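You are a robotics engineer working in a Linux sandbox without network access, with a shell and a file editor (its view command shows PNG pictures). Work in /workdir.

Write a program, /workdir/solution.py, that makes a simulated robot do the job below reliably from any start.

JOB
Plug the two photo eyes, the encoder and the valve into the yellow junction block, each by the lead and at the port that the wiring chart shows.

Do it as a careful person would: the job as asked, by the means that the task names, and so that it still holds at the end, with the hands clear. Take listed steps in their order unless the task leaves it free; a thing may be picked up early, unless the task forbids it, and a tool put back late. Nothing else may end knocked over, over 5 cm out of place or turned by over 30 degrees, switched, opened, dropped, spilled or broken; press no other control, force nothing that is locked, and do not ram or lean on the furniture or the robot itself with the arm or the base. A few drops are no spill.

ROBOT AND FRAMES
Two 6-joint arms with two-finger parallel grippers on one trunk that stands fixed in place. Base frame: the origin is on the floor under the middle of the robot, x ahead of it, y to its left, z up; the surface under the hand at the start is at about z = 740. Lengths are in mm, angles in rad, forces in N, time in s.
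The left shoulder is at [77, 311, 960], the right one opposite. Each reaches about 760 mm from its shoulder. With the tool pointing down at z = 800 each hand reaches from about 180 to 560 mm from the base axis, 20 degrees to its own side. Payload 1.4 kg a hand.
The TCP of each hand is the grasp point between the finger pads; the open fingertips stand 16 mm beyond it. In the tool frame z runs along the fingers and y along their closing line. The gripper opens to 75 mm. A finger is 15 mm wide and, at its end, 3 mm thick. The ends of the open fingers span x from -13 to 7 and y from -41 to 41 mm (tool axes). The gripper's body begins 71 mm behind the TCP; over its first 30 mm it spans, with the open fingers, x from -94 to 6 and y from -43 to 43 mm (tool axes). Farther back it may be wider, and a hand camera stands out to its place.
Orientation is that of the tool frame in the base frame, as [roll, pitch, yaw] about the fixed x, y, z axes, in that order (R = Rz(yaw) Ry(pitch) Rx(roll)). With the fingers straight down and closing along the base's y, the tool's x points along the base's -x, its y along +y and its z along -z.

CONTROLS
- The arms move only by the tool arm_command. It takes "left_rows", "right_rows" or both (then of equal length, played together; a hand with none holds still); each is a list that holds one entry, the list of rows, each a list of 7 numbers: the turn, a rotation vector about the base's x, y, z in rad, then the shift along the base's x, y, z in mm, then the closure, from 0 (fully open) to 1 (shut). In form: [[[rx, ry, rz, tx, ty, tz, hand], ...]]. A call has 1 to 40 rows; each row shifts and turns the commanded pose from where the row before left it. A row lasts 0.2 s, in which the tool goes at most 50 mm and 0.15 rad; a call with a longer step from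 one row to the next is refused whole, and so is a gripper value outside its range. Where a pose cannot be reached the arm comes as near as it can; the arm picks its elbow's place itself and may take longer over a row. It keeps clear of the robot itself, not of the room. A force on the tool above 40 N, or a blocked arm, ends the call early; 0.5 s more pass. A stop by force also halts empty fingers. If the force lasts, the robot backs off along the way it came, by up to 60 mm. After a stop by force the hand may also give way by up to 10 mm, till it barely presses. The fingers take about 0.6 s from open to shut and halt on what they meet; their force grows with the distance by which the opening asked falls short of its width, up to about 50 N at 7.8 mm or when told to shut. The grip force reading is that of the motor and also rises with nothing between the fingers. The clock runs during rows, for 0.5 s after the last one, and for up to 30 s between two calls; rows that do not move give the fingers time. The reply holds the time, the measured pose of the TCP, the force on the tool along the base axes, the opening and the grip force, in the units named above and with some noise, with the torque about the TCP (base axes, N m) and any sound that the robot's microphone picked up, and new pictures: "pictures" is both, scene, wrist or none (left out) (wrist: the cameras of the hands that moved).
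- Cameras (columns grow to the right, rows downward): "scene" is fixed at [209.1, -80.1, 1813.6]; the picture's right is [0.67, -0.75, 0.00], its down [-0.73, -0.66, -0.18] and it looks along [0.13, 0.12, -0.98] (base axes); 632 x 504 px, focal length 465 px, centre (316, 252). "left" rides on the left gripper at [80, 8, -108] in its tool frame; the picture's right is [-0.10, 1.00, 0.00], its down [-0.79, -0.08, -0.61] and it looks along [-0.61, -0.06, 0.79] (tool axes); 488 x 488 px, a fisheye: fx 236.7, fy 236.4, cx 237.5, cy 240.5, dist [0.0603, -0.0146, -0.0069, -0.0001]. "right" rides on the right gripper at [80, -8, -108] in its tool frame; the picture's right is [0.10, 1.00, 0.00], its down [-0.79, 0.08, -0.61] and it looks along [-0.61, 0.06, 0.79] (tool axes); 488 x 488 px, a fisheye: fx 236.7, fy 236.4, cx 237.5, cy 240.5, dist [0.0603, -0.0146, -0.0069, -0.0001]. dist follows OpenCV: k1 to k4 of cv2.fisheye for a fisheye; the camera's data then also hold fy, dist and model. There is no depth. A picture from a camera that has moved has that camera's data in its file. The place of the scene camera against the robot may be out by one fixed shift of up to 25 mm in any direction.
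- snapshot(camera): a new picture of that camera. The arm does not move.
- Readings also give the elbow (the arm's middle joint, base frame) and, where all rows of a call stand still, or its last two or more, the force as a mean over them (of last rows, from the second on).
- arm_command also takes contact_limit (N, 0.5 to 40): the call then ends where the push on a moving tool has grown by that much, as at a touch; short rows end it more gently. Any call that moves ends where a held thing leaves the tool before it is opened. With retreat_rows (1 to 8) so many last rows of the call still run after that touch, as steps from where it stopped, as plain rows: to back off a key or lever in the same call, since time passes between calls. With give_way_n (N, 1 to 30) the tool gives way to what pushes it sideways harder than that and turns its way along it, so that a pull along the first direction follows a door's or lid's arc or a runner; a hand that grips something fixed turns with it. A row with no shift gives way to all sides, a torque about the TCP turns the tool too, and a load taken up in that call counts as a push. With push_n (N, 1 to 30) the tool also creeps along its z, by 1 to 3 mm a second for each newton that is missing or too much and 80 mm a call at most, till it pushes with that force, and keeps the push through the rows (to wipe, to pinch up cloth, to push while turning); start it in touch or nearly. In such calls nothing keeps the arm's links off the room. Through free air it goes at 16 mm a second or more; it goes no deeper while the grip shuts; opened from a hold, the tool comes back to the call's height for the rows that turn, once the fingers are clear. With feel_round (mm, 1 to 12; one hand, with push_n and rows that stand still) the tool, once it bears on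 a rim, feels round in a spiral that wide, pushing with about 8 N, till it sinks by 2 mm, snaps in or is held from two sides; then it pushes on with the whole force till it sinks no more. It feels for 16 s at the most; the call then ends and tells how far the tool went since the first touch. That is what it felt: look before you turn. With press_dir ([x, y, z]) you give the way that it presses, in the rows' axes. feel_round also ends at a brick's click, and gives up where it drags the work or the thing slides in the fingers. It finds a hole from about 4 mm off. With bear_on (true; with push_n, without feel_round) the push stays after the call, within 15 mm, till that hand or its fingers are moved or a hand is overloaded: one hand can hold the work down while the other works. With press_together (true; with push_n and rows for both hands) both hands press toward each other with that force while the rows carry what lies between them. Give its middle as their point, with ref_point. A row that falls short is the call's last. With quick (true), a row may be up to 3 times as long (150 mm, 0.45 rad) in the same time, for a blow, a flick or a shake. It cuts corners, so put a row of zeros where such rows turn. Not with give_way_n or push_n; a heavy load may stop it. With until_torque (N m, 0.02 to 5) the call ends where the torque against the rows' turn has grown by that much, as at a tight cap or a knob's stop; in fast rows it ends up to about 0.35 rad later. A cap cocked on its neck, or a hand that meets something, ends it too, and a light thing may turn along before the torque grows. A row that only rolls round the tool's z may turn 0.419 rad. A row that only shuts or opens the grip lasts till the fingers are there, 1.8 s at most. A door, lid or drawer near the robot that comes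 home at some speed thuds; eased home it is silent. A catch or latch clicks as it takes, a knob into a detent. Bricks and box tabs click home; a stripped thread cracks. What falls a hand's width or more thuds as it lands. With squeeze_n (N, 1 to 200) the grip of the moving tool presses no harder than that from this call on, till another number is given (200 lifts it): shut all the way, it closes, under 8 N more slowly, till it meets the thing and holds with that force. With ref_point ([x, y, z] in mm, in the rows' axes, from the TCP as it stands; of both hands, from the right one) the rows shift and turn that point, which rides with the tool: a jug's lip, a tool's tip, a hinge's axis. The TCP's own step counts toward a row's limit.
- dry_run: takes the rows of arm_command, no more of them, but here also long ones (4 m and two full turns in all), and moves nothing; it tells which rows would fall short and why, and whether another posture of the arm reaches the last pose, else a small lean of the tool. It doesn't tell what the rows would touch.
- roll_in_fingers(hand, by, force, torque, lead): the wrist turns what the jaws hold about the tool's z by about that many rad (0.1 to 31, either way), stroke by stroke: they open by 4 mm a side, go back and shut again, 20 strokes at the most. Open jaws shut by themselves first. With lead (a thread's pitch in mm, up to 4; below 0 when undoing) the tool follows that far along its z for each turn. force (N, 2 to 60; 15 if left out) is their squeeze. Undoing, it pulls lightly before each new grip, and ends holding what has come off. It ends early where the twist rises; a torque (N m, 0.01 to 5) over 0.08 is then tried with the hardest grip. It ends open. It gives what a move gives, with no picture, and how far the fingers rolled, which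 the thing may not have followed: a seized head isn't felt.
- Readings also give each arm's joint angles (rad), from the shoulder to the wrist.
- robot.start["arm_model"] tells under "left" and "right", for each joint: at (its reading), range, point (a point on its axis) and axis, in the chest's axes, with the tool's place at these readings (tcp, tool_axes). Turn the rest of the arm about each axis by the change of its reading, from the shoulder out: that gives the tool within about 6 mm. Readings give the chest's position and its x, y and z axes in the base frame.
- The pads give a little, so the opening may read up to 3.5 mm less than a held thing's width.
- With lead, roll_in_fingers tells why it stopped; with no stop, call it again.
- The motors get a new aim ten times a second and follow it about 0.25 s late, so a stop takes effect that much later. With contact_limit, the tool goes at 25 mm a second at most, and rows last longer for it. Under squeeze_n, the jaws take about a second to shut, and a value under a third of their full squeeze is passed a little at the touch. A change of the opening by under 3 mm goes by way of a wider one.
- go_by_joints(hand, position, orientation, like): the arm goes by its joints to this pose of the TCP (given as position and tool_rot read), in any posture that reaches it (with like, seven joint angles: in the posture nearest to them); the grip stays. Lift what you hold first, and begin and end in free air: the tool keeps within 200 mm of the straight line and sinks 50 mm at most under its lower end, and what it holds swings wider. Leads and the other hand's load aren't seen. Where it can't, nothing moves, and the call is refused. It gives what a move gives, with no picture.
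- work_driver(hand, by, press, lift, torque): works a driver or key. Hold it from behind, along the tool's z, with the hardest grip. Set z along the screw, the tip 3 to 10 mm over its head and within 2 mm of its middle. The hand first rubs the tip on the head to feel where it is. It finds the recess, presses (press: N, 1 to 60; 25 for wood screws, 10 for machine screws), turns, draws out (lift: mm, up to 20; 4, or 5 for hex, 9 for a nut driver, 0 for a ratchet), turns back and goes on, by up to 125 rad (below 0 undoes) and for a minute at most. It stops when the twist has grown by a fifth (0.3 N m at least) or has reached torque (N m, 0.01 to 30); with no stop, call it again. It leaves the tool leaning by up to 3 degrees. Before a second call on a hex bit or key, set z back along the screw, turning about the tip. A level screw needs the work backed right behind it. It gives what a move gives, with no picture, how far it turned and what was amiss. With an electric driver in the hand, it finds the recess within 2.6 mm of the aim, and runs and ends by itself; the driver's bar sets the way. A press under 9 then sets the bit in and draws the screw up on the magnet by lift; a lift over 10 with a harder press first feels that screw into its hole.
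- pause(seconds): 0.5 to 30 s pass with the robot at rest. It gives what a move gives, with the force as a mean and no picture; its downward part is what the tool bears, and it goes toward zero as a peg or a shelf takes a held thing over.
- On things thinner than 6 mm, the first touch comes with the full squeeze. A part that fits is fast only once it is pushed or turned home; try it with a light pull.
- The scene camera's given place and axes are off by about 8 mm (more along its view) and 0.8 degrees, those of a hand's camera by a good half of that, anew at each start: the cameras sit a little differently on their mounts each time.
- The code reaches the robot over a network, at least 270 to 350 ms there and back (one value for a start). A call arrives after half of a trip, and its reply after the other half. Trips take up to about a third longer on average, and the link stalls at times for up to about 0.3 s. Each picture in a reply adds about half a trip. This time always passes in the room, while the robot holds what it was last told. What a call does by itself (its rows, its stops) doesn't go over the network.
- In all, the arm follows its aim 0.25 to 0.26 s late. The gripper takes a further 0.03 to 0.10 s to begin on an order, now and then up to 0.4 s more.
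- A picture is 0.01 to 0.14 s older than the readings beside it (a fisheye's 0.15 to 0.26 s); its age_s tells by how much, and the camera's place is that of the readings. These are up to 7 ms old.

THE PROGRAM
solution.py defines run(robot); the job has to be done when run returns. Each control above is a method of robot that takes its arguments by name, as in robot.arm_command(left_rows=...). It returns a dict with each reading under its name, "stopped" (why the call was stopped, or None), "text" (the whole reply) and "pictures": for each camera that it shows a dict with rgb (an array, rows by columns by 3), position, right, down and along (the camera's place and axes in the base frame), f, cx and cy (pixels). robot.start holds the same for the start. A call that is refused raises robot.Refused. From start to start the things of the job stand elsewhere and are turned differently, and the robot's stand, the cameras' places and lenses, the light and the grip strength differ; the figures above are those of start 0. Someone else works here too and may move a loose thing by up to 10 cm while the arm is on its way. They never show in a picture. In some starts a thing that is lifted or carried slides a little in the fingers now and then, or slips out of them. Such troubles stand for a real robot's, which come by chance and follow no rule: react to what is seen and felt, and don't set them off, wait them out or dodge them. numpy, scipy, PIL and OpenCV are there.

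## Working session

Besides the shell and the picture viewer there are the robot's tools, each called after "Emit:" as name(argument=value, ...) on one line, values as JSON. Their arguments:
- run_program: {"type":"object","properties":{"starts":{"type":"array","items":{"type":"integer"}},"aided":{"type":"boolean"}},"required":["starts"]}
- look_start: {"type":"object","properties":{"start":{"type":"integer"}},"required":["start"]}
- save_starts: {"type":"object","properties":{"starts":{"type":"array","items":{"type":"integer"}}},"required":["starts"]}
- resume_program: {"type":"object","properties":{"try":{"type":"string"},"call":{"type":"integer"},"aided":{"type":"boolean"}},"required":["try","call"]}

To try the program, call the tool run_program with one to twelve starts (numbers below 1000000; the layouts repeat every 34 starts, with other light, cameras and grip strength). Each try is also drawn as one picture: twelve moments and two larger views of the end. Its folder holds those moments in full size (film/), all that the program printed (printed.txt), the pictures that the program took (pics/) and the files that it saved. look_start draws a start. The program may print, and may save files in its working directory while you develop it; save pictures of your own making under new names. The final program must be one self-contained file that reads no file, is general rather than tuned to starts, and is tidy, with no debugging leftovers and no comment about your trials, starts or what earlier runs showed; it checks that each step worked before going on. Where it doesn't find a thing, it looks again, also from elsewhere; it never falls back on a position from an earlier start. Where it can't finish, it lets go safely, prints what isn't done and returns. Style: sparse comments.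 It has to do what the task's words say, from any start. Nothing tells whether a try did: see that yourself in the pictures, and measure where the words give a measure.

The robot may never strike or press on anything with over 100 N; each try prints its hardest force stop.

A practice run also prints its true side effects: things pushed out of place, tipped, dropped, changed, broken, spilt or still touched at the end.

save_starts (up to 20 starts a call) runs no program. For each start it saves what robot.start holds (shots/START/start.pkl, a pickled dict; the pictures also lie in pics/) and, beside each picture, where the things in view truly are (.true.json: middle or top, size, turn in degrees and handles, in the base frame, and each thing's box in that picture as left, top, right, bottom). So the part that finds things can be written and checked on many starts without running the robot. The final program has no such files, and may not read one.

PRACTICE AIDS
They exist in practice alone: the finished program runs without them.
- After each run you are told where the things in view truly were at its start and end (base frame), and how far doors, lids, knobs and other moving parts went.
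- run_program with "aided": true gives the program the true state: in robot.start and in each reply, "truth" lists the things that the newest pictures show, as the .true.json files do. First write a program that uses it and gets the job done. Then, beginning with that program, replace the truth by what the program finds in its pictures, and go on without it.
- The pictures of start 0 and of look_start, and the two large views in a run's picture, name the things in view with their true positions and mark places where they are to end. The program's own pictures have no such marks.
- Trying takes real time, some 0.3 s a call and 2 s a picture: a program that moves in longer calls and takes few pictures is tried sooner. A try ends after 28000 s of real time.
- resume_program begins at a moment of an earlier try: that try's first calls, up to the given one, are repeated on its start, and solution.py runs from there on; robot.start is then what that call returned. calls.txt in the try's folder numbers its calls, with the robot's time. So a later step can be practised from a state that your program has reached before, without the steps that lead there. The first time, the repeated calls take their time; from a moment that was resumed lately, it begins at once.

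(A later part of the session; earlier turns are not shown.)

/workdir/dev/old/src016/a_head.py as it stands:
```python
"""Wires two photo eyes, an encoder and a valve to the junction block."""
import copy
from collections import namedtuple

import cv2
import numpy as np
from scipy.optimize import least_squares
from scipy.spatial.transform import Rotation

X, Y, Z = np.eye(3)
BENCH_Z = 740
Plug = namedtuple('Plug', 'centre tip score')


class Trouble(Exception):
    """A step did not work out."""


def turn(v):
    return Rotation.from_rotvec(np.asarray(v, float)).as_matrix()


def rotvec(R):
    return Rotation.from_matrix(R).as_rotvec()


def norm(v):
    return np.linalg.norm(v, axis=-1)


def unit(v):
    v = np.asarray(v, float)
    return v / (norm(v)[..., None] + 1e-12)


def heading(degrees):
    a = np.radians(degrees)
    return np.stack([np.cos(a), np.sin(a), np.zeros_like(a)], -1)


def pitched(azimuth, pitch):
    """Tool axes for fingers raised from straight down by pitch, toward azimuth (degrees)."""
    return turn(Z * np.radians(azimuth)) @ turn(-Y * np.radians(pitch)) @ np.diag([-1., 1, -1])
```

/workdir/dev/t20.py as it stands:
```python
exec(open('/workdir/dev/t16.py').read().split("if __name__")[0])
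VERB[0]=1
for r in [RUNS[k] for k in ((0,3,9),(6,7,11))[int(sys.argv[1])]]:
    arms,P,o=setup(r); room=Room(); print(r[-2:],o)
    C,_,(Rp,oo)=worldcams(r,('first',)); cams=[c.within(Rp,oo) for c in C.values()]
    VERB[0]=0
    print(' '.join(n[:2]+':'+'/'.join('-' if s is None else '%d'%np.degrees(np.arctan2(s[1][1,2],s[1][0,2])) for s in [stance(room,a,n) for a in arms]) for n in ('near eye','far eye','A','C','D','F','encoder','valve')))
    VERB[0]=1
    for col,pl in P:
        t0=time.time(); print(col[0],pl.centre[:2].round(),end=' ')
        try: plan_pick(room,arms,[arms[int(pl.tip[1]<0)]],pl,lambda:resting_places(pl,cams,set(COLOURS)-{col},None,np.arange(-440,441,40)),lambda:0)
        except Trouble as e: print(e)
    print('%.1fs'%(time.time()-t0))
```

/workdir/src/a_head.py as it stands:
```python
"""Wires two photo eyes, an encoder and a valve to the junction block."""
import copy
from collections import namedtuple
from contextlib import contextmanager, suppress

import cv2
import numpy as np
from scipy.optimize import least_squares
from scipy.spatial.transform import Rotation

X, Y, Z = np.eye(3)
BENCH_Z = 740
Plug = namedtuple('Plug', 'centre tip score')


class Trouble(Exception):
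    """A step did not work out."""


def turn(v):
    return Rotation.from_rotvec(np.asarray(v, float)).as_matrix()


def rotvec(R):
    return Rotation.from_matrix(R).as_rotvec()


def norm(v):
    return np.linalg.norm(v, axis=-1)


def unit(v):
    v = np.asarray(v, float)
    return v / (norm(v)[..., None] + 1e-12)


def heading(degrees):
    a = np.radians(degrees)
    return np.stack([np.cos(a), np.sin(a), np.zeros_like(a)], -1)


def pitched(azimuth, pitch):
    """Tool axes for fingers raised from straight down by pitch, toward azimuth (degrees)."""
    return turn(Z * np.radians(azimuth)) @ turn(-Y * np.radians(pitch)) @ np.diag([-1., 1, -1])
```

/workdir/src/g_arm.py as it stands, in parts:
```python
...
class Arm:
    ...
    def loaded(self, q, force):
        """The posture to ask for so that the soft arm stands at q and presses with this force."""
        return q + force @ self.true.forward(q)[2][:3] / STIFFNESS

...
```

```bash
cd /workdir && sed -i 's/self.true.forward(q)\[2\]\[:3\] \/ STIFFNESS/self.true.forward(q)[2][..., :3, :] \/ STIFFNESS/' src/g_arm.py; export OMP_NUM_THREADS=1; (python3 dev/t20.py 0 > /tmp/a0 2>&1 &  python3 dev/t20.py 1 > /tmp/a1 2>&1; wait); cat /tmp/a0 /tmp/a1 | sed -E 's/([0-9]\.[0-9])[0-9]*/\1/g; s/\.0? / /g; s/ +/ /g' | cut -c1-200
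```

```text
38 [ 492.3 -101.3 740 ]
ne:0/4 fa:0/0 A:0/0 C:0/0 D:0/0 F:-4/0 en:-/0 va:-/0
g [ 95 190.] plan 25.9 left [115 1 -5 0 8.5] [100 400 90 -10.]
g [ 177 -314.] plan 39.1 right [75 1 25 0 38.0] [ 115 -240 -75 0.]
o [126 391.] plan 18.7 left [ 88 1 -10 0 12.9] [100 440 75 0.]
o [ 211 -118.] plan 36.7 right [75 1 25 0 38.6] [ 115 -240 -75 0.]
p [243 202.] plan 95.1 left [ 88 -1 -50 1 62.4] [100 400 90 -10.]
p [ 257 -318.] plan 87.5 right [75 1 45 1 63.0] [ 115 -240 -75 0.]
b [210 306.] plan 58 left [ 88 1 -30 0 66.6] [100 440 75 0.]
b [ 138 -208.] plan 23.8 right [75 1 20 0 20.5] [ 115 -240 -75 0.]
3.2s
46 [330.9 -50.7 740 ]
ne:45/50 fa:40/55 A:35/55 C:-55/59 D:-50/-35 F:-50/-40 en:-35/-45 va:-50/40
g [109 251.] plan 1.7 left [63 1 0 0 1.7] None
g [ 106 -268.] plan 1.7 right [63 1 0 0 1.7] None
o [160 354.] plan 1.7 left [63 1 0 0 1.7] None
o [ 196 -165.] plan 1.7 right [63 1 0 0 1.7] None
p [238 248.] plan 9.1 left [102 1 0 0 2.2] [190 280 90 0.]
p [ 299 -264.] plan 20.8 right [88 1 15 0 15.8] [ 190 -440 -105 0.]
b [143 184.] plan 6.7 left [63 1 -5 0 6.7] None
b [ 192 -334.] plan 1.7 right [63 1 0 0 1.7] None
0.1s
63 [491.4 15 740 ]
ne:0/- fa:0/9 A:0/0 C:0/0 D:0/0 F:0/0 en:-9/0 va:-/0
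g [104 268.] plan 11.7 left [ 63 1 -10 0 11.7] None
g [ 100 -252.] plan 21.5 right [102 1 5 0 7.2] [ 100 -320 -90 10.]
o [209 216.] plan 44 left [ 88 1 -25 0 46.9] [100 360 75 0.]
o [ 208 -301.] plan 64.5 right [102 1 30 0 64.2] [ 115 -400 -90 10.]
p [267 118.] plan 90.2 left [102 -1 -50 1 66.6] [100 360 75 0.]
p [ 142 -381.] plan 30.2 right [102 1 15 0 17.2] [ 115 -400 -90 10.]
b [169 277.] plan 25 left [ 88 1 -20 0 20.8] [100 360 75 0.]
b [ 159 -242.] plan 33.6 right [102 1 20 0 22.2] [ 100 -320 -90 10.]
3.1s
56 [490.3 -8.9 740 ]
ne:0/- fa:0/4 A:0/0 C:0/0 D:0/0 F:0/0 en:-15/0 va:-/0
g [102 265.] plan 17.1 left [ 75 1 -10 0 11.0] [115 360 75 0.]
g [ 124 -254.] plan 16.7 right [63 1 15 0 16.7] None
o [294 225.] plan 96.8 left [ 88 1 -55 1 75.8] [100 360 75 0.]
o [ 194 -281.] plan 36.5 right [115 1 20 0 24.2] [ 115 -360 -90 10.]
p [230 348.] plan 74.3 left [ 88 1 -35 0 87.8] [100 360 75 0.]
p [ 261 -165.] plan 93.6 right [88 -1 45 1 59.9] [ 115 -360 -90 10.]
b [142 344.] plan 19.3 left [ 75 1 -15 0 15.5] [115 360 75 0.]
b [ 144 -176.] plan 31.1 right [102 1 15 0 17.2] [ 115 -360 -90 10.]
3.1s
57 [434.4 -10.7 740 ]
ne:0/35 fa:0/0 A:0/0 C:0/0 D:0/0 F:0/0 en:-4/0 va:-50/0
g [ 91 262.] plan 1.7 left [63 1 0 0 1.7] None
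g [ 120 -256.] plan 1.7 right [63 1 0 0 1.7] None
o [112 380.] plan 1.7 left [63 1 0 0 1.7] None
o [ 196 -130.] plan 22.4 right [102 1 15 0 17.2] [ 135 -360 -90 0.]
p [336 301.] plan 89.1 left [102 1 -50 1 66.6] [100 440 105 0.]
p [ 239 -205.] plan 26.6 right [115 1 20 0 23.5] [ 100 -360 -105 0.]
b [144 303.] plan 11.7 left [ 63 1 -10 0 11.7] None
b [ 168 -213.] plan 16.7 right [63 1 15 0 16.7] None
0.0s
67 [489.8 57.7 740 ]
ne:0/- fa:0/29 A:0/0 C:0/0 D:0/0 F:0/0 en:0/0 va:-29/0
g [ 93 204.] plan 11.7 left [ 63 1 -10 0 11.7] None
g [ 101 -315.] plan 19.5 right [63 1 10 0 19.5] None
o [144 379.] plan 20.6 left [ 75 1 -15 0 15.5] [100 400 90 0.]
o [ 191 -139.] plan 67 right [115 1 30 0 65.5] [ 115 -400 -90 10.]
p [257 238.] plan 90 left [ 75 1 -45 1 66.6] [100 400 90 0.]
p [ 225 -280.] plan 67.9 right [115 1 30 0 68.3] [ 115 -400 -90 10.]
b [142 301.] plan 16.7 left [ 63 1 -15 0 16.7] None
b [ 120 -218.] plan 25.3 right [88 1 15 0 17.4] [ 100 -440 -75 0.]
2.7s
```

```bash
cd /workdir && ls && wc -l src/* && cat build.sh
```

```text
__pycache__
build.sh
dev
pics
runs
shots
solution.py
src
start0
view
   46 src/a_head.py
   61 src/b_cam.py
  223 src/c_model.py
   40 src/d_plate.py
  101 src/e_see.py
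   99 src/e_spot.py
   64 src/f_kin.py
  145 src/g_arm.py
  162 src/h_plan.py
  389 src/j_job.py
 1330 total
#!/bin/bash
# build.sh [dev|final] [extra file]
cd /workdir
if [ "$1" = final ]; then cat src/*.py | grep -v '# dev$' > solution.py; else cat src/a_head.py dev/devlog.py $(ls src/*.py | grep -v a_head) $2 > solution.py; fi
python3 -m py_compile solution.py && wc -l solution.py
```

```bash
cd /workdir && cat src/a_head.py src/b_cam.py src/c_model.py src/d_plate.py
```

```text
"""Wires two photo eyes, an encoder and a valve to the junction block."""
import copy
from collections import namedtuple
from contextlib import contextmanager, suppress

import cv2
import numpy as np
from scipy.optimize import least_squares
from scipy.spatial.transform import Rotation

X, Y, Z = np.eye(3)
BENCH_Z = 740
Plug = namedtuple('Plug', 'centre tip score')


class Trouble(Exception):
    """A step did not work out."""


def turn(v):
    return Rotation.from_rotvec(np.asarray(v, float)).as_matrix()


def rotvec(R):
    return Rotation.from_matrix(R).as_rotvec()


def norm(v):
    return np.linalg.norm(v, axis=-1)


def unit(v):
    v = np.asarray(v, float)
    return v / (norm(v)[..., None] + 1e-12)


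def heading(degrees):
    a = np.radians(degrees)
    return np.stack([np.cos(a), np.sin(a), np.zeros_like(a)], -1)


def pitched(azimuth, pitch):
    """Tool axes for fingers raised from straight down by pitch, toward azimuth (degrees)."""
    return turn(Z * np.radians(azimuth)) @ turn(-Y * np.radians(pitch)) @ np.diag([-1., 1, -1])


class Camera:
    def __init__(self, picture):
        self.rgb = picture['rgb']
        self.image = self.rgb.astype(np.float32)
        self.t = np.array(picture['position'], float)
        self.R = Rotation.from_matrix(np.c_[picture['right'], picture['down'], picture['along']]).as_matrix()
        self.f = np.array([picture['f'], picture.get('fy', picture['f'])])
        self.c = np.array([picture['cx'], picture['cy']], float)
        self.k = np.array(picture['dist'], float)
        self.hidden, self.tones = np.zeros(self.rgb.shape[:2], np.uint8), {}

    def at(self, R, t):
        cam = copy.copy(self)
        cam.R, cam.t = R, np.array(t, float)
        return cam

    def within(self, R, t):
        """This camera in the frame that has axes R and origin t."""
        return self.at(R.T @ self.R, (self.t - t) @ R)

    def moved(self, x, pivot):
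        """This camera after the world has shifted by x[:3] and turned by x[3:] about pivot."""
        Q = turn(x[3:])
        return self.within(Q, pivot + x[:3] - Q @ pivot)

    def without(self, shapes):
        """This camera with the convex shapes (lists of corners) hidden too."""
        cam = copy.copy(self)
        cam.hidden, cam.tones = self.hidden.copy(), {}
        for corners in shapes:
            if ((corners - self.t) @ self.R[:, 2] > 0).all():
                cv2.fillConvexPoly(cam.hidden, cv2.convexHull(self.project(corners).round().astype(np.int32)), 1)
        return cam

    def stretch(self, angle):
        a, k = angle * angle, self.k
        return 1 + a * (k[0] + a * (k[1] + a * (k[2] + a * k[3])))

    def project(self, P):
        v = (np.asarray(P, float) - self.t) @ self.R
        r = np.hypot(v[..., 0], v[..., 1]) + 1e-12
        angle = np.minimum(np.arctan2(r, v[..., 2]), 1.5)
        return v[..., :2] * (angle * self.stretch(angle) / r)[..., None] * self.f + self.c

    def shows(self, uv, margin=5):
        inside = (uv > margin).all(-1) & (uv < np.array(self.rgb.shape[1::-1]) - margin).all(-1)
        return inside & (norm(uv - self.c) < 265 - margin)

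    def ray(self, uv):
        m = (np.asarray(uv, float) - self.c) / self.f
        r = norm(m) + 1e-12
        angle = r
        for _ in range(6):
            angle = r / self.stretch(angle)
        return np.concatenate([m * (np.sin(angle) / r)[..., None], np.cos(angle)[..., None]], -1) @ self.R.T

    def at_height(self, uv, z):
        v = self.ray(uv)
        return self.t + v * ((z - self.t[2]) / v[..., 2])[..., None]


# colour of each material: log brightness, log blue/red, log green/magenta
LOOKS = dict(unknown=(0, 0, 0), table=(-.1, .42, .03), steel=(0, .03, 0), yellow=(0, -1.3, .5), navy=(-.95, .4, 0),
             black=(-1.1, 0, 0), red=(-.5, -1, -.55), blue=(-.2, 1.1, -.1), label=(.25, 0, 0), brass=(-.2, -.7, .15),
             hole=(-.8, 0, 0), green=(-.3, .35, .6), orange=(-.05, -1.2, -.1), purple=(-.5, .5, -.6))
MATS = list(LOOKS)
LOOK = np.array([LOOKS[m] for m in MATS], float)
SPREAD = np.array([.35, .12, .08])


def features(rgb):
    l = np.log(rgb.astype(np.float32) + 15)
    r, g, b = l[..., 0], l[..., 1], l[..., 2]
    return np.stack([np.log(rgb.astype(np.float32).mean(-1) + 15), b - r, g - (r + b) / 2], -1)


def sample(img, uv):
    shape = uv.shape[:-1]
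    uv = uv.reshape(-1, 2).astype(np.float32)
    n = len(uv)
    uv = np.concatenate([uv, np.zeros((512 - n % 512, 2), np.float32)]).reshape(-1, 512, 2)
    out = cv2.remap(img, uv[..., 0], uv[..., 1], cv2.INTER_LINEAR, borderMode=cv2.BORDER_REPLICATE)
    return out.reshape(-1, *img.shape[2:])[:n].reshape(*shape, *img.shape[2:])


class Box:
    def __init__(self, mat, x, y, z):
        self.mat, self.lo, self.hi = MATS.index(mat), np.array([x[0], y[0], z[0]], float), np.array([x[1], y[1], z[1]], float)

    def hit(self, o, d):
        a, b = (self.lo - o) / d, (self.hi - o) / d
        near = np.minimum(a, b)
        t = near.max(1)
        return np.where((t < np.maximum(a, b).min(1)) & (t > 0), t, np.inf), near.argmax(1)

    def edges(self, eye, counts):
        P, T = [], []
        for k in range(3):
            n = counts[k]
            i, j = (k + 1) % 3, (k + 2) % 3
            for a in (self.lo, self.hi) if n else ():
                for b in (self.lo, self.hi):
                    p = np.empty((n, 3))
                    p[:, k] = np.linspace(self.lo[k] + 1.5, self.hi[k] - 1.5, n + 2)[1:-1]
                    p[:, i], p[:, j] = a[i], b[j]
                    P.append(p)
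                    T.append(np.tile(np.eye(3)[k], (n, 1)))
        return np.vstack(P), np.vstack(T)

    def counts(self):
        return [0 if s < 5 else int(min(s / 2.5, 14 + s / 6)) for s in self.hi - self.lo]


class Cyl:
    def __init__(self, mat, axis, centre, r, span, r_end=None):
        self.mat, self.k, self.r, self.span = MATS.index(mat), axis, r, span
        self.ij = [i for i in range(3) if i != axis]
        self.c = np.array(centre, float)
        self.taper = 0 if r_end is None else (r_end - r) / (span[1] - span[0])
        self.lo, self.hi = np.insert(self.c - r, axis, span[0]), np.insert(self.c + r, axis, span[1])

    def radius(self, along):
        return self.r + self.taper * (along - self.span[0])

    def hit(self, o, d):
        q, e, r, s = o[self.ij] - self.c, d[:, self.ij], self.radius(o[self.k]), self.taper * d[:, self.k]
        a, b = (e * e).sum(1) - s * s, e @ q - s * r
        disc = b * b - a * (q @ q - r * r)
        root = np.sqrt(np.maximum(disc, 0))
        ends = (np.array(self.span)[:, None] - o[self.k]) / d[:, self.k]
        side, cap = (-b - root) / a, ends.min(0)
        t = np.maximum(side, cap)
        ok = (disc > 0) & (t < np.minimum((root - b) / a, ends.max(0))) & (t > 0)
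        return np.where(ok, t, np.inf), (cap > side).astype(int)

    def edges(self, eye, counts):
        n, m = counts
        q = eye[self.ij] - self.c
        graze = np.arctan2(q[1], q[0]) + np.array([-1, 1]) * np.arccos(np.clip(self.radius(eye[self.k]) / (np.hypot(*q) + 1e-9), -1, 1))
        ring = (np.arange(n) + .5) * 2 * np.pi / n + graze[0]
        ang = np.r_[ring, ring, np.repeat(graze, m)]
        out = np.c_[np.cos(ang), np.sin(ang)]
        P, T = np.zeros((2, len(ang), 3))
        P[:, self.k] = np.r_[np.repeat(self.span, n), np.tile(np.linspace(*self.span, m + 2)[1:-1], 2)]
        P[:, self.ij] = self.c + self.radius(P[:, self.k, None]) * out
        T[:2 * n, self.ij] = out[:2 * n, ::-1] * [-1, 1]
        T[2 * n:, self.ij] = self.taper * out[2 * n:]
        T[2 * n:, self.k] = 1
        return P, T

    def counts(self):
        h = self.span[1] - self.span[0]
        return int(self.density * (6 + 2 * self.r)), 0 if h < 3 else int(self.density * h / 1.5)

    density = 1


def corners(lo, hi):
    return np.stack(np.meshgrid(*np.c_[lo, hi]), -1).reshape(-1, 3)


def cast(solids, o, d):
    d = np.where(np.abs(d) < 1e-9, 1e-9, d)
    t, mat, face = np.full(len(d), np.inf), np.zeros(len(d), int), np.full(len(d), -1)
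    for i, s in enumerate(solids):
        ts, f = s.hit(o, d)
        m = ts < t
        t[m], mat[m], face[m] = ts[m], s.mat, 3 * i + f[m]
    return t, mat, face


class Outline:
    """The edges of a model that a camera sees, with the change of colour across each."""

    def __init__(self, cam, solids, plain=(), hidden=None, counts=None):
        counts = counts or [s.counts() for s in solids]
        P, T = map(np.vstack, zip(*[s.edges(cam.t, c) for s, c in zip(solids, counts)]))
        uv = cam.project(P)
        tang = cam.project(P + .5 * T) - uv
        size = norm(tang)
        n = np.c_[tang[:, 1], -tang[:, 0]] / (size[:, None] + 1e-9)
        idx = np.flatnonzero(cam.shows(uv) & (size > .08))
        if hidden is not None:
            idx = idx[sample(hidden, uv[idx]) == 0]
        P, uv, n, size = P[idx], uv[idx], n[idx], size[idx]
        everything = list(solids) + list(plain)
        dist = norm(P - cam.t)
        seen = cast(everything, cam.t, (P - cam.t) / dist[:, None])[0] > dist - .3
        (_, m0, f0), (_, m1, f1), (_, m2, f2), (_, m3, f3) = (cast(everything, cam.t, cam.ray(uv + k * n)) for k in (-1.6, -.15, .15, 1.6))
        diff = (LOOK[m3] - LOOK[m0]) / SPREAD
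        strength = norm(diff)
        signed = strength > np.where((m0 > 0) & (m3 > 0), 1, 2.5)
        ok = seen & (f1 != f2) & (f0 != f3) & (m0 == m1) & (m2 == m3)
        self.weight = (np.where(signed, np.minimum(strength / 3, 1), np.where(m0 == m3, .2, .5)) * np.minimum(size * 3, 1))[ok]
        self.axis = (diff / (strength[:, None] + 1e-9) / SPREAD * signed[:, None])[ok]
        self.expect = np.where(signed, np.clip(strength, 1.5, 5), 1.5)[ok]
        self.idx, self.P, self.n, self.signed = idx[ok], P[ok], n[ok], signed[ok]

    def response(self, step):
        """How well colour steps (points, ..., 3) match the expected ones, from 0 to 1."""
        shape = (-1,) + (1,) * (step.ndim - 2)
        along = np.maximum((step * self.axis.reshape(*shape, 3)).sum(-1), 0)
        s = np.where(self.signed.reshape(shape), along, norm(step / SPREAD))
        return np.tanh(s / (.6 * self.expect.reshape(shape)))

    def match(self, cam, reach):
        """Pixel positions of the picture's edges next to the model's, and how sure each is."""
        uv = cam.project(self.P)
        s = np.arange(-reach - 2.5, reach + 2.51, .5)
        at = uv[:, None] + s[:, None] * self.n[:, None]
        side = self.n[:, None, ::-1] * [.7, -.7]
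        rgb = sum(sample(cam.image, at + k * side) for k in (-1, 0, 1)) / 3
        f = features(rgb)
        rows = np.arange(len(uv))
        grad = norm(rgb[:, 6:-4] - rgb[:, 4:-6])
        resp = self.response(f[:, 8:-2] - f[:, 2:-8])
        s = s[5:-5]
        peak = np.zeros(grad.shape, bool)
        peak[:, 1:-1] = (grad[:, 1:-1] >= grad[:, :-2]) & (grad[:, 1:-1] > grad[:, 2:])
        score = peak * resp * np.exp(-.5 * (s / reach) ** 2) * (grad / (grad.max(1, keepdims=True) + 1e-6)) ** .3
        k = np.clip(score.argmax(1), 1, len(s) - 2)
        a, b, c = grad[rows, k - 1], grad[rows, k], grad[rows, k + 1]
        shift = s[k] + .25 * np.clip((a - c) / np.minimum(a - 2 * b + c, -1e-6), -1, 1)
        return uv + shift[:, None] * self.n, resp[rows, k] * peak[rows, k]


def jacobian(cam, P, pivot):
    uv = cam.project(P)
    moves = [np.broadcast_to(e, P.shape) for e in np.eye(3)] + [np.cross(e, P - pivot) for e in np.eye(3)]
    return uv, np.stack([(cam.project(P + m * h) - uv) / h for m, h in zip(moves, [.1] * 3 + [1e-3] * 3)], -1)


def climb(score, spread, tries):
    """The values within the spread that score best, by cross-entropy search."""
    rng = np.random.default_rng(0)
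    mean, cov = np.zeros(len(spread)), np.diag(spread ** 2)
    for _ in range(7):
        guesses = mean + rng.standard_normal((tries, len(spread))) @ np.linalg.cholesky(cov).T
        best = guesses[np.argsort(-score(guesses, cov))[:tries // 40]]
        mean, cov = best.mean(0), np.cov(best.T) * 1.3 + np.diag(spread ** 2) * 1e-4
    return mean


def search(cam, outline, pivot, spread):
    """The camera that lays the outline best on the picture, within the given spread."""
    pick = np.random.default_rng(0).choice(len(outline.P), min(350, len(outline.P)), False, outline.weight / outline.weight.sum())
    part = copy.copy(outline)
    for name in ('P', 'n', 'axis', 'expect', 'signed', 'weight'):
        setattr(part, name, getattr(outline, name)[pick])
    uv, J = jacobian(cam, part.P, pivot)
    f = features(cam.rgb)

    def score(x, cov):
        blur = float(np.clip(np.median(np.sqrt(np.einsum('nik,kl,nil->n', J, cov, J))) / 4, 1, 5))
        smooth = cv2.GaussianBlur(f, (0, 0), blur)
        at, off = uv[:, None] + (J @ x.T).transpose(0, 2, 1), part.n[:, None] * blur
        step = sample(smooth, at + off) - sample(smooth, at - off)
        return part.weight @ part.response(step * .8) / part.weight.sum() - .003 * ((x / spread) ** 2).sum(1)

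    return cam.moved(climb(score, spread, 1500), pivot)


def refine(cam, make_outline, pivot, spread, reaches=(5, 3, 2, 1.5)):
    """Fits the camera to the picture's edges. Returns it, the share of edges found and its covariance."""
    total = np.zeros(6)
    for reach in reaches:
        outline = make_outline(cam)
        if len(outline.P) < 30:
            return cam, 0., np.diag(spread ** 2)
        found, sure = outline.match(cam, reach)
        uv, J = jacobian(cam, outline.P, pivot)
        A, b = np.einsum('ni,nik->nk', outline.n, J), ((found - uv) * outline.n).sum(1)
        x = np.zeros(6)
        for scale in np.geomspace(reach * .6, max(.45, reach * .15), 6):
            r = b - A @ x
            w = outline.weight * sure / (1 + (r / scale) ** 2) ** 2
            H = (A.T * w) @ A + np.diag(1 / spread ** 2)
            x = np.linalg.solve(H, (A.T * w) @ b - total / spread ** 2)
        total += x
        cam = cam.moved(x, pivot)
    share = outline.weight @ (sure * (np.abs(b - A @ x) < .9)) / outline.weight.sum()
    return cam, share, np.linalg.inv(H)


# Plate frame: x across the plate (away from the robot), y along it, z up from the bench; mm.
SOCKETS = {name: np.array(p) for name, p in {
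    **{port: (10.6, 95 - 38 * k, 41.2) for k, port in enumerate('ABCDEF')},
    'near eye': (10.5, 295, 53.6), 'far eye': (10.5, 200, 53.6),
    'encoder': (20.6, -200, 71.5), 'valve': (26.4, -295, 53.6)}.items()}


def plate_model():
    parts = [Box('steel', (-64.1, 64.1), (-358.9, 358.9), (9.9, 10)), Box('yellow', (-27, 27.5), (-124.2, 124.2), (10, 33.2))]
    for x, y, z in SOCKETS.values():
        parts += [Cyl('steel', 2, (x, y), 9.3, (z - 8.5, z - 6)), Cyl('steel', 2, (x, y), 7.7, (z - 6, z)),
                  Cyl('hole', 2, (x, y), 2.9, (z - .1, z + .05))]
    for y in (295, 200, -200, -295):
        parts.append(Box('label', (-59.6, -41.6), (y - 37, y + 37), (10, 10.1)))
    for y in (295, 200):
        parts += [Box('navy', (-24, 24.8), (y - 11.5, y + 11.5), (10.4, 45)), Cyl('green', 2, (-15.6, y), 1.8, (45, 45.5))]
        parts += [Cyl('red', 0, (y, z), 4.8, (-24.8, -24)) for z in (19.4, 33.5)]
    parts += [Box('steel', (-1.4, 4.4), (-225.7, -174.3), (10, 61.3)), Box('steel', (-27.5, -1.4), (-225.7, -174.3), (10, 11.9)),
              Cyl('black', 0, (-200, 34.5), 24.6, (4.4, 33.8)), Box('black', (4.4, 32.1), (-210.4, -189.6), (34.5, 63.1)),
              Box('steel', (-33.6, 10.8), (-306.8, -283.2), (12, 37.7)), Box('black', (10.8, 40.7), (-307.5, -282.5), (11, 45))]
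    for x in (-23.4, -5.4):
        parts += [Cyl('brass', 2, (x, -295), 5.5, (37.7, 44.8)), Cyl('blue', 2, (x, -295), 4.7, (44.8, 47.8))]
    return parts


def plug_model(colour, centre=(0, 0, 0)):
    """A plug standing on its pin."""
    at, z = centre[:2], centre[2]
    parts = [Cyl('steel', 2, at, 1.3, (z - 23.8, z - 22.3), 2.4), Cyl('steel', 2, at, 2.4, (z - 22.3, z - 15)),
             Cyl('steel', 2, at, 6.8, (z - 15, z - 7)), Cyl(colour, 2, at, 6.3, (z - 7, z + 14.3)), Cyl(colour, 2, at, 4, (z + 14.3, z + 25), 2.4)]
    for part in parts:
        part.density = 2
    return parts


PLATE = plate_model()
BENCH = [Box('table', (-100, 300), (-480, 480), (-20, 0))]
FITTINGS = [corners(part.lo - 1, part.hi + 1) for part in PLATE[1:]]
```

```bash
cd /workdir && cat src/e_see.py src/e_spot.py src/f_kin.py
```

```text
# Outline of a finger as its camera sees it; tool axes, y counted outward from the inner face.
FINGER = np.array([(6, 6.9, -6), (6, 3.1, 15.5), (6, 2.5, 16.2), (6, .9, 16.2), (5, .3, 16.2), (-5.8, .1, 14.1), (-24.7, .7, -6)])


def finger_outline(width):
    points = np.vstack([np.linspace(a, b, 3 + int(norm(b - a) / 2)) for a, b in zip(FINGER, FINGER[1:])]) + Y * width / 2
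    along = np.repeat(np.diff(FINGER, axis=0), 3 + (norm(np.diff(FINGER, axis=0)) / 2).astype(int), axis=0)
    return np.vstack([points, points * [1, -1, 1]]), unit(np.vstack([along, along * [-1, 1, -1]]))


def locate_camera(cam, pictures, width):
    """Where the camera sits in the tool frame, from the dark fingers in pictures with different backgrounds."""
    bright = np.max([features(rgb)[..., 0] for rgb in pictures], 0)
    points, along = finger_outline(width)
    tangent = unit(cam.project(points + .1 * along) - cam.project(points))
    outward = tangent[:, ::-1] * [-1, 1]
    grid = np.stack(np.meshgrid(*[np.arange(-9, 10)] * 3), -1).reshape(-1, 3)
    shift = np.zeros(3)
    for step, reach in ((1.8, 2), (.3, 1), (.1, 1)):
        uv = cam.project(points - (shift + step * grid)[:, None])
        contrast = np.tanh((sample(bright, uv + reach * outward) - sample(bright, uv - reach * outward)) / .5).mean(1)
        shift = shift + step * grid[contrast.argmax()]
    return cam.t + shift, contrast.max()


def hand_mask(cam, width):
    """The pixels that the hand hides from its camera, which is given in the tool frame."""
    finger = np.vstack([FINGER, [(6, 0, -62), (6, 24, -62), (-30, 24, -62), (-60, 0, -62)]]) + Y * width / 2
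    body = [(x, y * max(50, width / 2 + 26), z) for x in (-40, 8) for y in (-1, 1) for z in (-60, -100, -190)]
    mask = np.zeros(cam.rgb.shape[:2], np.uint8)
    for part in (finger, finger * [1, -1, 1], body):
        cv2.fillConvexPoly(mask, cv2.convexHull(cam.project(part).round().astype(np.int32)), 1)
    return cv2.dilate(mask, np.ones((3, 3), np.uint8))


def spot_block(cam):
    """Rough x, y, z and turn of the plate, from the nearest yellow patch of the block's size."""
    f = cv2.GaussianBlur(features(cam.rgb), (0, 0), 1)
    count, labels = cv2.connectedComponents(((f[..., 1] < -.55) & (f[..., 2] > .2)).astype(np.uint8))
    found = []
    for k in range(1, count):
        uv = np.argwhere(labels == k)[:, ::-1]
        if len(uv) < 300 or (cam.ray(uv)[:, 2] > -.2).any():
            continue
        P = cam.at_height(uv, 30) * [1, 1, 0]
        along = np.linalg.eigh(np.cov(P.T))[1][:, 2]
        along *= np.sign(along[1])
        R = np.c_[np.cross(along, Z), along, Z]
        low, high = np.percentile(P @ R, (1, 99), axis=0)
        if 190 < (high - low)[1] < 330 and 35 < (high - low)[0] < 110:
            found.append(np.r_[R @ (low + high) / 2, np.arctan2(-along[0], along[1])])
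    return min(found, key=lambda place: place[0], default=None)


def register(cam, solids, doubt):
    """Corrects a camera that is given in the plate's frame, and tells what share of the plate's edges fit."""
    def outline(c):
        return Outline(c, solids, BENCH, c.hidden)

    first = outline(cam)
    if len(first.P) < 150:
        return cam, 0.
    pivot = np.median(first.P, 0)
    spread = doubt * np.array([10, 10, 8, .04, .04, .04])
    if doubt > .3:
        cam = search(cam, first, pivot, spread)
    return refine(cam, outline, pivot, spread)[:2]


def plug_axes(tip, side):
    """Axes of a plug's model: z toward the cable, y toward the given side."""
    x = unit(np.cross(tip, side))
    return np.stack([x, np.cross(x, tip), -tip], -1)


def plug_corners(plug, cable=0):
    return plug.centre + corners((-9, -9, -27), (9, 9, 27 + cable)) @ plug_axes(plug.tip, Y + .01 * X).T


def fit_outline(cam, colour, guess, side, spread):
    """The plug whose outline fits best near a guess. The spread holds shifts and turns in the plug's axes."""
    solids, spread = plug_model(colour), np.array(spread)
    seen = cam.within(plug_axes(guess.tip, side), guess.centre)
    outline = Outline(seen, solids)
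    if len(outline.P) < 30:
        return guess._replace(score=0)
    seen, share, _ = refine(search(seen, outline, np.zeros(3), spread), lambda c: Outline(c, solids), np.zeros(3), spread, (2, 1.5))
    axes = cam.R @ seen.R.T
    return Plug(cam.t - axes @ seen.t, -axes[:, 2], share)


def fit_held(cam, colour, guess):
    """The plug between the fingers, for a camera given in the tool frame."""
    firm = fit_outline(cam, colour, guess, Y, (.5, 1.5, 4, .04, .01, .001))
    if firm.score > .64:
        return firm
    slid = fit_outline(cam, colour, guess, Y, (4, 1.5, 7, .04, .2, .001))
    log('  slid', firm.score, slid.score, (slid.centre - guess.centre) @ plug_axes(guess.tip, Y), np.degrees(np.cross(guess.tip, slid.tip)))  # dev
    return slid if slid.score > firm.score + .08 else firm


def tone(cam, colour):
    """How much each pixel looks like the given lead, from 0 to 1; NaN where it is hidden."""
    if colour not in cam.tones:
        light, blue, green = np.moveaxis(features(cv2.GaussianBlur(cam.image, (0, 0), .6)), -1, 0)
        warm = np.clip(-blue / .4 - .5, 0, 1)
        if colour == 'black':
            around = cv2.blur(cv2.morphologyEx(cv2.medianBlur(light, 5), cv2.MORPH_CLOSE, np.ones((33, 33))), (21, 21))
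            dark = np.minimum(around, np.median(light[cam.hidden == 0]) + .25) - light
            value = np.clip(dark / .8, 0, 1) * np.clip(2 - np.abs(green) / .1, 0, 1) * np.clip(2.5 - np.abs(blue - .1) / .15, 0, 1)
        else:
            value = {'green': np.clip(green / .45, 0, 1) * (1 - warm),
                     'purple': np.clip(-green / .42, 0, 1) * (1 - warm),
                     'orange': np.clip((.2 - blue) / 1.2, 0, 1) * np.clip(1.5 - np.abs(green + .1) / .2, 0, 1)}[colour]
        pixels = np.stack(np.meshgrid(*map(np.arange, light.shape[::-1])), -1)
        cam.tones[colour] = np.where(cam.shows(pixels) & (cam.hidden == 0), value, np.nan).astype(np.float32)
    return cam.tones[colour]


def patch(along, across):
    return [(s, t) for s in along for t in across]


# Patches of a plug seen from the side (mm along and across it), and which must show more of its colour than which.
PATCHES = [patch((-11, -6, -1, 5.5), (-4.8, -2)), patch((-11, -6, -1, 5.5), (4.8, 2)),
           patch((-11, -5, 1, 6), (-8.3,)), patch((-11, -5, 1, 6), (8.3,)),
           patch((2, 5.5), (-3.5, 0, 3.5)), patch((8.7, 12), (-3.5, 0, 3.5)), patch((18, 23, 29), (0,)),
           patch((-15, -20, -25), (0,)), patch((-16, -21), (-6.5, 6.5))]
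CONTRASTS = np.array([(0, 2), (1, 3), (4, 5), (4, 6), (7, 8)])
SPOTS = np.vstack(PATCHES)
MEMBERS = np.repeat(np.eye(len(PATCHES), dtype=np.float32), [len(p) for p in PATCHES], axis=0)


def likeness(cams, colour, centres, tips):
    """How well plugs at these centres with these tip directions fit the pictures, up to about 1."""
    total, weights = 0, 0
    for cam in cams:
        across = unit(np.cross(tips, centres - cam.t))
        uv = cam.project(centres)
        along, across = ((cam.project(centres + 10 * v) - cam.project(centres - 10 * v)) / 20 for v in (tips, across))
        values = sample(tone(cam, colour), uv[:, None] + SPOTS[:, :1] * along[:, None] + SPOTS[:, 1:] * across[:, None])
        seen = np.isfinite(values) @ MEMBERS
        means = np.nan_to_num(values) @ MEMBERS / (seen + 1e-6)
        known = (seen[:, CONTRASTS] > 0).all(-1)
        contrast = np.where(known, means[:, CONTRASTS[:, 0]] - means[:, CONTRASTS[:, 1]], .3)
        weight = known[:, 2] * known.mean(1) * np.minimum(norm(along), 1.5)
        total, weights = total + weight * (contrast.mean(1) + contrast.min(1)) / 2, weights + weight
    return total / np.maximum(weights, .3)


def fit_plug(cams, colour, centre, tip, spread, axes=np.eye(3)):
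    """The best fitting plug near a guess. The spread holds three shifts and three turns in the given axes."""
    spread = np.array(spread, float) + 1e-6

    def plugs(x):
        return centre + x[:, :3] @ axes.T, unit(tip + np.cross(x[:, 3:] @ axes.T, tip))

    def score(x, _):
        return likeness(cams, colour, *plugs(x)) - .004 * ((x / spread) ** 2).sum(1)

    centres, tips = plugs(climb(score, spread, 700)[None])
    return Plug(centres[0], tips[0], likeness(cams, colour, centres, tips)[0])


def scan(cam, colour, places):
    """The plugs that one picture shows lying at any of these places, best first."""
    value = tone(cam, colour)
    known = np.isfinite(value).astype(np.float32)
    size = 237 / np.median(norm(places - cam.t))
    near, wide = (cv2.GaussianBlur(np.nan_to_num(value), (0, 0), s * size) / (cv2.GaussianBlur(known, (0, 0), s * size) + 1e-3) for s in (3, 10))
    bulge = sample((near - wide) * known, cam.project(places))
    places = places[np.argsort(-bulge)[:min(900, (bulge > .12).sum())]]
    tips = heading(np.arange(0, 360, 15.))
    centres, tips = (places[:, None] + 3 * tips).reshape(-1, 3), np.tile(tips, (len(places), 1))
    scores = likeness([cam], colour, centres, tips)
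    found = []
    while len(found) < 4 and scores.max(initial=0) > .27:
        k = scores.argmax()
        found.append(Plug(centres[k], tips[k], scores[k]))
        scores[norm(centres - centres[k]) < 30] = 0
    return found


def find_plugs(cams, colour, places):
    """The plugs of a lead that the pictures agree on, best first; they may lie higher than the places."""
    found = []
    for cam, guess in sorted(((cam, g) for cam in cams for g in scan(cam, colour, places)), key=lambda g: -g[1].score):
        if any(plug.score > .4 and norm(cam.project(plug.centre) - cam.project(guess.centre)) < 8 for plug in found):
            continue
        plug = fit_plug(cams, colour, guess.centre, guess.tip, (3, 3, 1, 0, 0, .15))
        if plug.score < .45 and len(cams) > 1:
            sight = unit(cam.t - guess.centre)
            side = unit(np.cross(sight, Y + .1 * Z))
            raised = fit_plug(cams, colour, guess.centre + 15 * sight, guess.tip, (2, 2, 30, .3, .3, .1), np.c_[side, np.cross(sight, side), sight])
            plug = raised if raised.score > plug.score + .1 else plug
        found.append(plug)
    found.sort(key=lambda plug: -plug.score)
    return [plug for k, plug in enumerate(found) if plug.score > .36 and all(norm(plug.centre - o.centre) > 30 for o in found[:k])]


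class Chain:
    """Kinematics of one arm."""

    def __init__(self, start, side):
        model = start['arm_model'][side]
        axes, origin = np.array(start['chest axes'], float), np.array(start['chest position'], float)
        self.real = np.flatnonzero(norm(np.array(model['axis'], float)) > .5)
        self.home = np.array(model['at'])[self.real]
        self.low, self.high = np.array(model['range'])[self.real].T + [[.1], [-.1]]
        self.low[2], self.high[3] = max(self.low[2], .5), min(self.high[3], 1.38)
        self.points = np.array(model['point'])[self.real] @ axes + origin
        self.axes = unit(np.array(model['axis'])[self.real] @ axes)
        self.tcp = np.array(model['tcp']) @ axes + origin
        self.tool = Rotation.from_matrix((np.array(model['tool_axes']) @ axes).T).as_matrix()

    def corrected(self, offsets, R, origin):
        """This chain with offsets added to its joint readings, in the frame that has axes R and this origin."""
        chain = copy.copy(self)
        chain.home, chain.axes, chain.tool = self.home - offsets, self.axes @ R, R.T @ self.tool
        chain.points, chain.tcp = (self.points - origin) @ R, (self.tcp - origin) @ R
        return chain

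    def forward(self, q):
        """TCP, tool axes, Jacobian and joint places, for any number of postures."""
        q = np.asarray(q, float)
        angle = (q - self.home)[..., None, None]
        cross = np.cross(np.eye(3), self.axes[:, None])
        turns = np.eye(3) + np.sin(angle) * cross + (1 - np.cos(angle)) * (cross @ cross)
        R, t = np.broadcast_to(np.eye(3), q.shape[:-1] + (3, 3)), 0
        axes, joints = [], []
        for k, point in enumerate(self.points):
            axes.append(R @ self.axes[k])
            joints.append(R @ point + t)
            R = R @ turns[..., k, :, :]
            t = joints[-1] - R @ point
        p, axes, joints = R @ self.tcp + t, np.stack(axes, -2), np.stack(joints, -2)
        J = np.concatenate([np.cross(axes, p[..., None, :] - joints), axes], -1).swapaxes(-1, -2)
        return p, R @ self.tool, J, joints

    def solve(self, p, R, seed=None, rounds=40):
        """Postures for any number of poses, and whether each is within easy reach."""
        q = np.broadcast_to(self.home if seed is None else seed, np.shape(p)[:-1] + (6,))
        weight = np.array([1, 1, 1, 200, 200, 200.])
        for _ in range(rounds):
            at, axes, J, _ = self.forward(q)
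            off = rotvec((R @ axes.swapaxes(-1, -2)).reshape(-1, 3, 3)).reshape(at.shape)
            error = np.concatenate([p - at, off], -1) * weight
            if norm(error).max(initial=0) < .02:
                break
            Jt = J.swapaxes(-1, -2) * weight
            step = np.linalg.solve(Jt @ Jt.swapaxes(-1, -2) + 100 * np.eye(6), Jt @ error[..., None])[..., 0]
            q = np.clip(q + step * np.minimum(1, .4 / (np.abs(step).max(-1, keepdims=True) + 1e-9)), self.low, self.high)
        return q, norm(error) < 1

    def nearest(self, p, R, seed):
        """Postures that reach the positions, with the tool as near to its axes as the joints allow."""
        q = self.solve(p, R, seed)[0]
        for _ in range(3):
            at, _, J, _ = self.forward(q)
            q[..., :3] += np.clip(np.linalg.solve(J[..., :3, :3], (p - at)[..., None])[..., 0], -.05, .05)
            q = np.clip(q, self.low - .05, self.high + .05)
        return q
```

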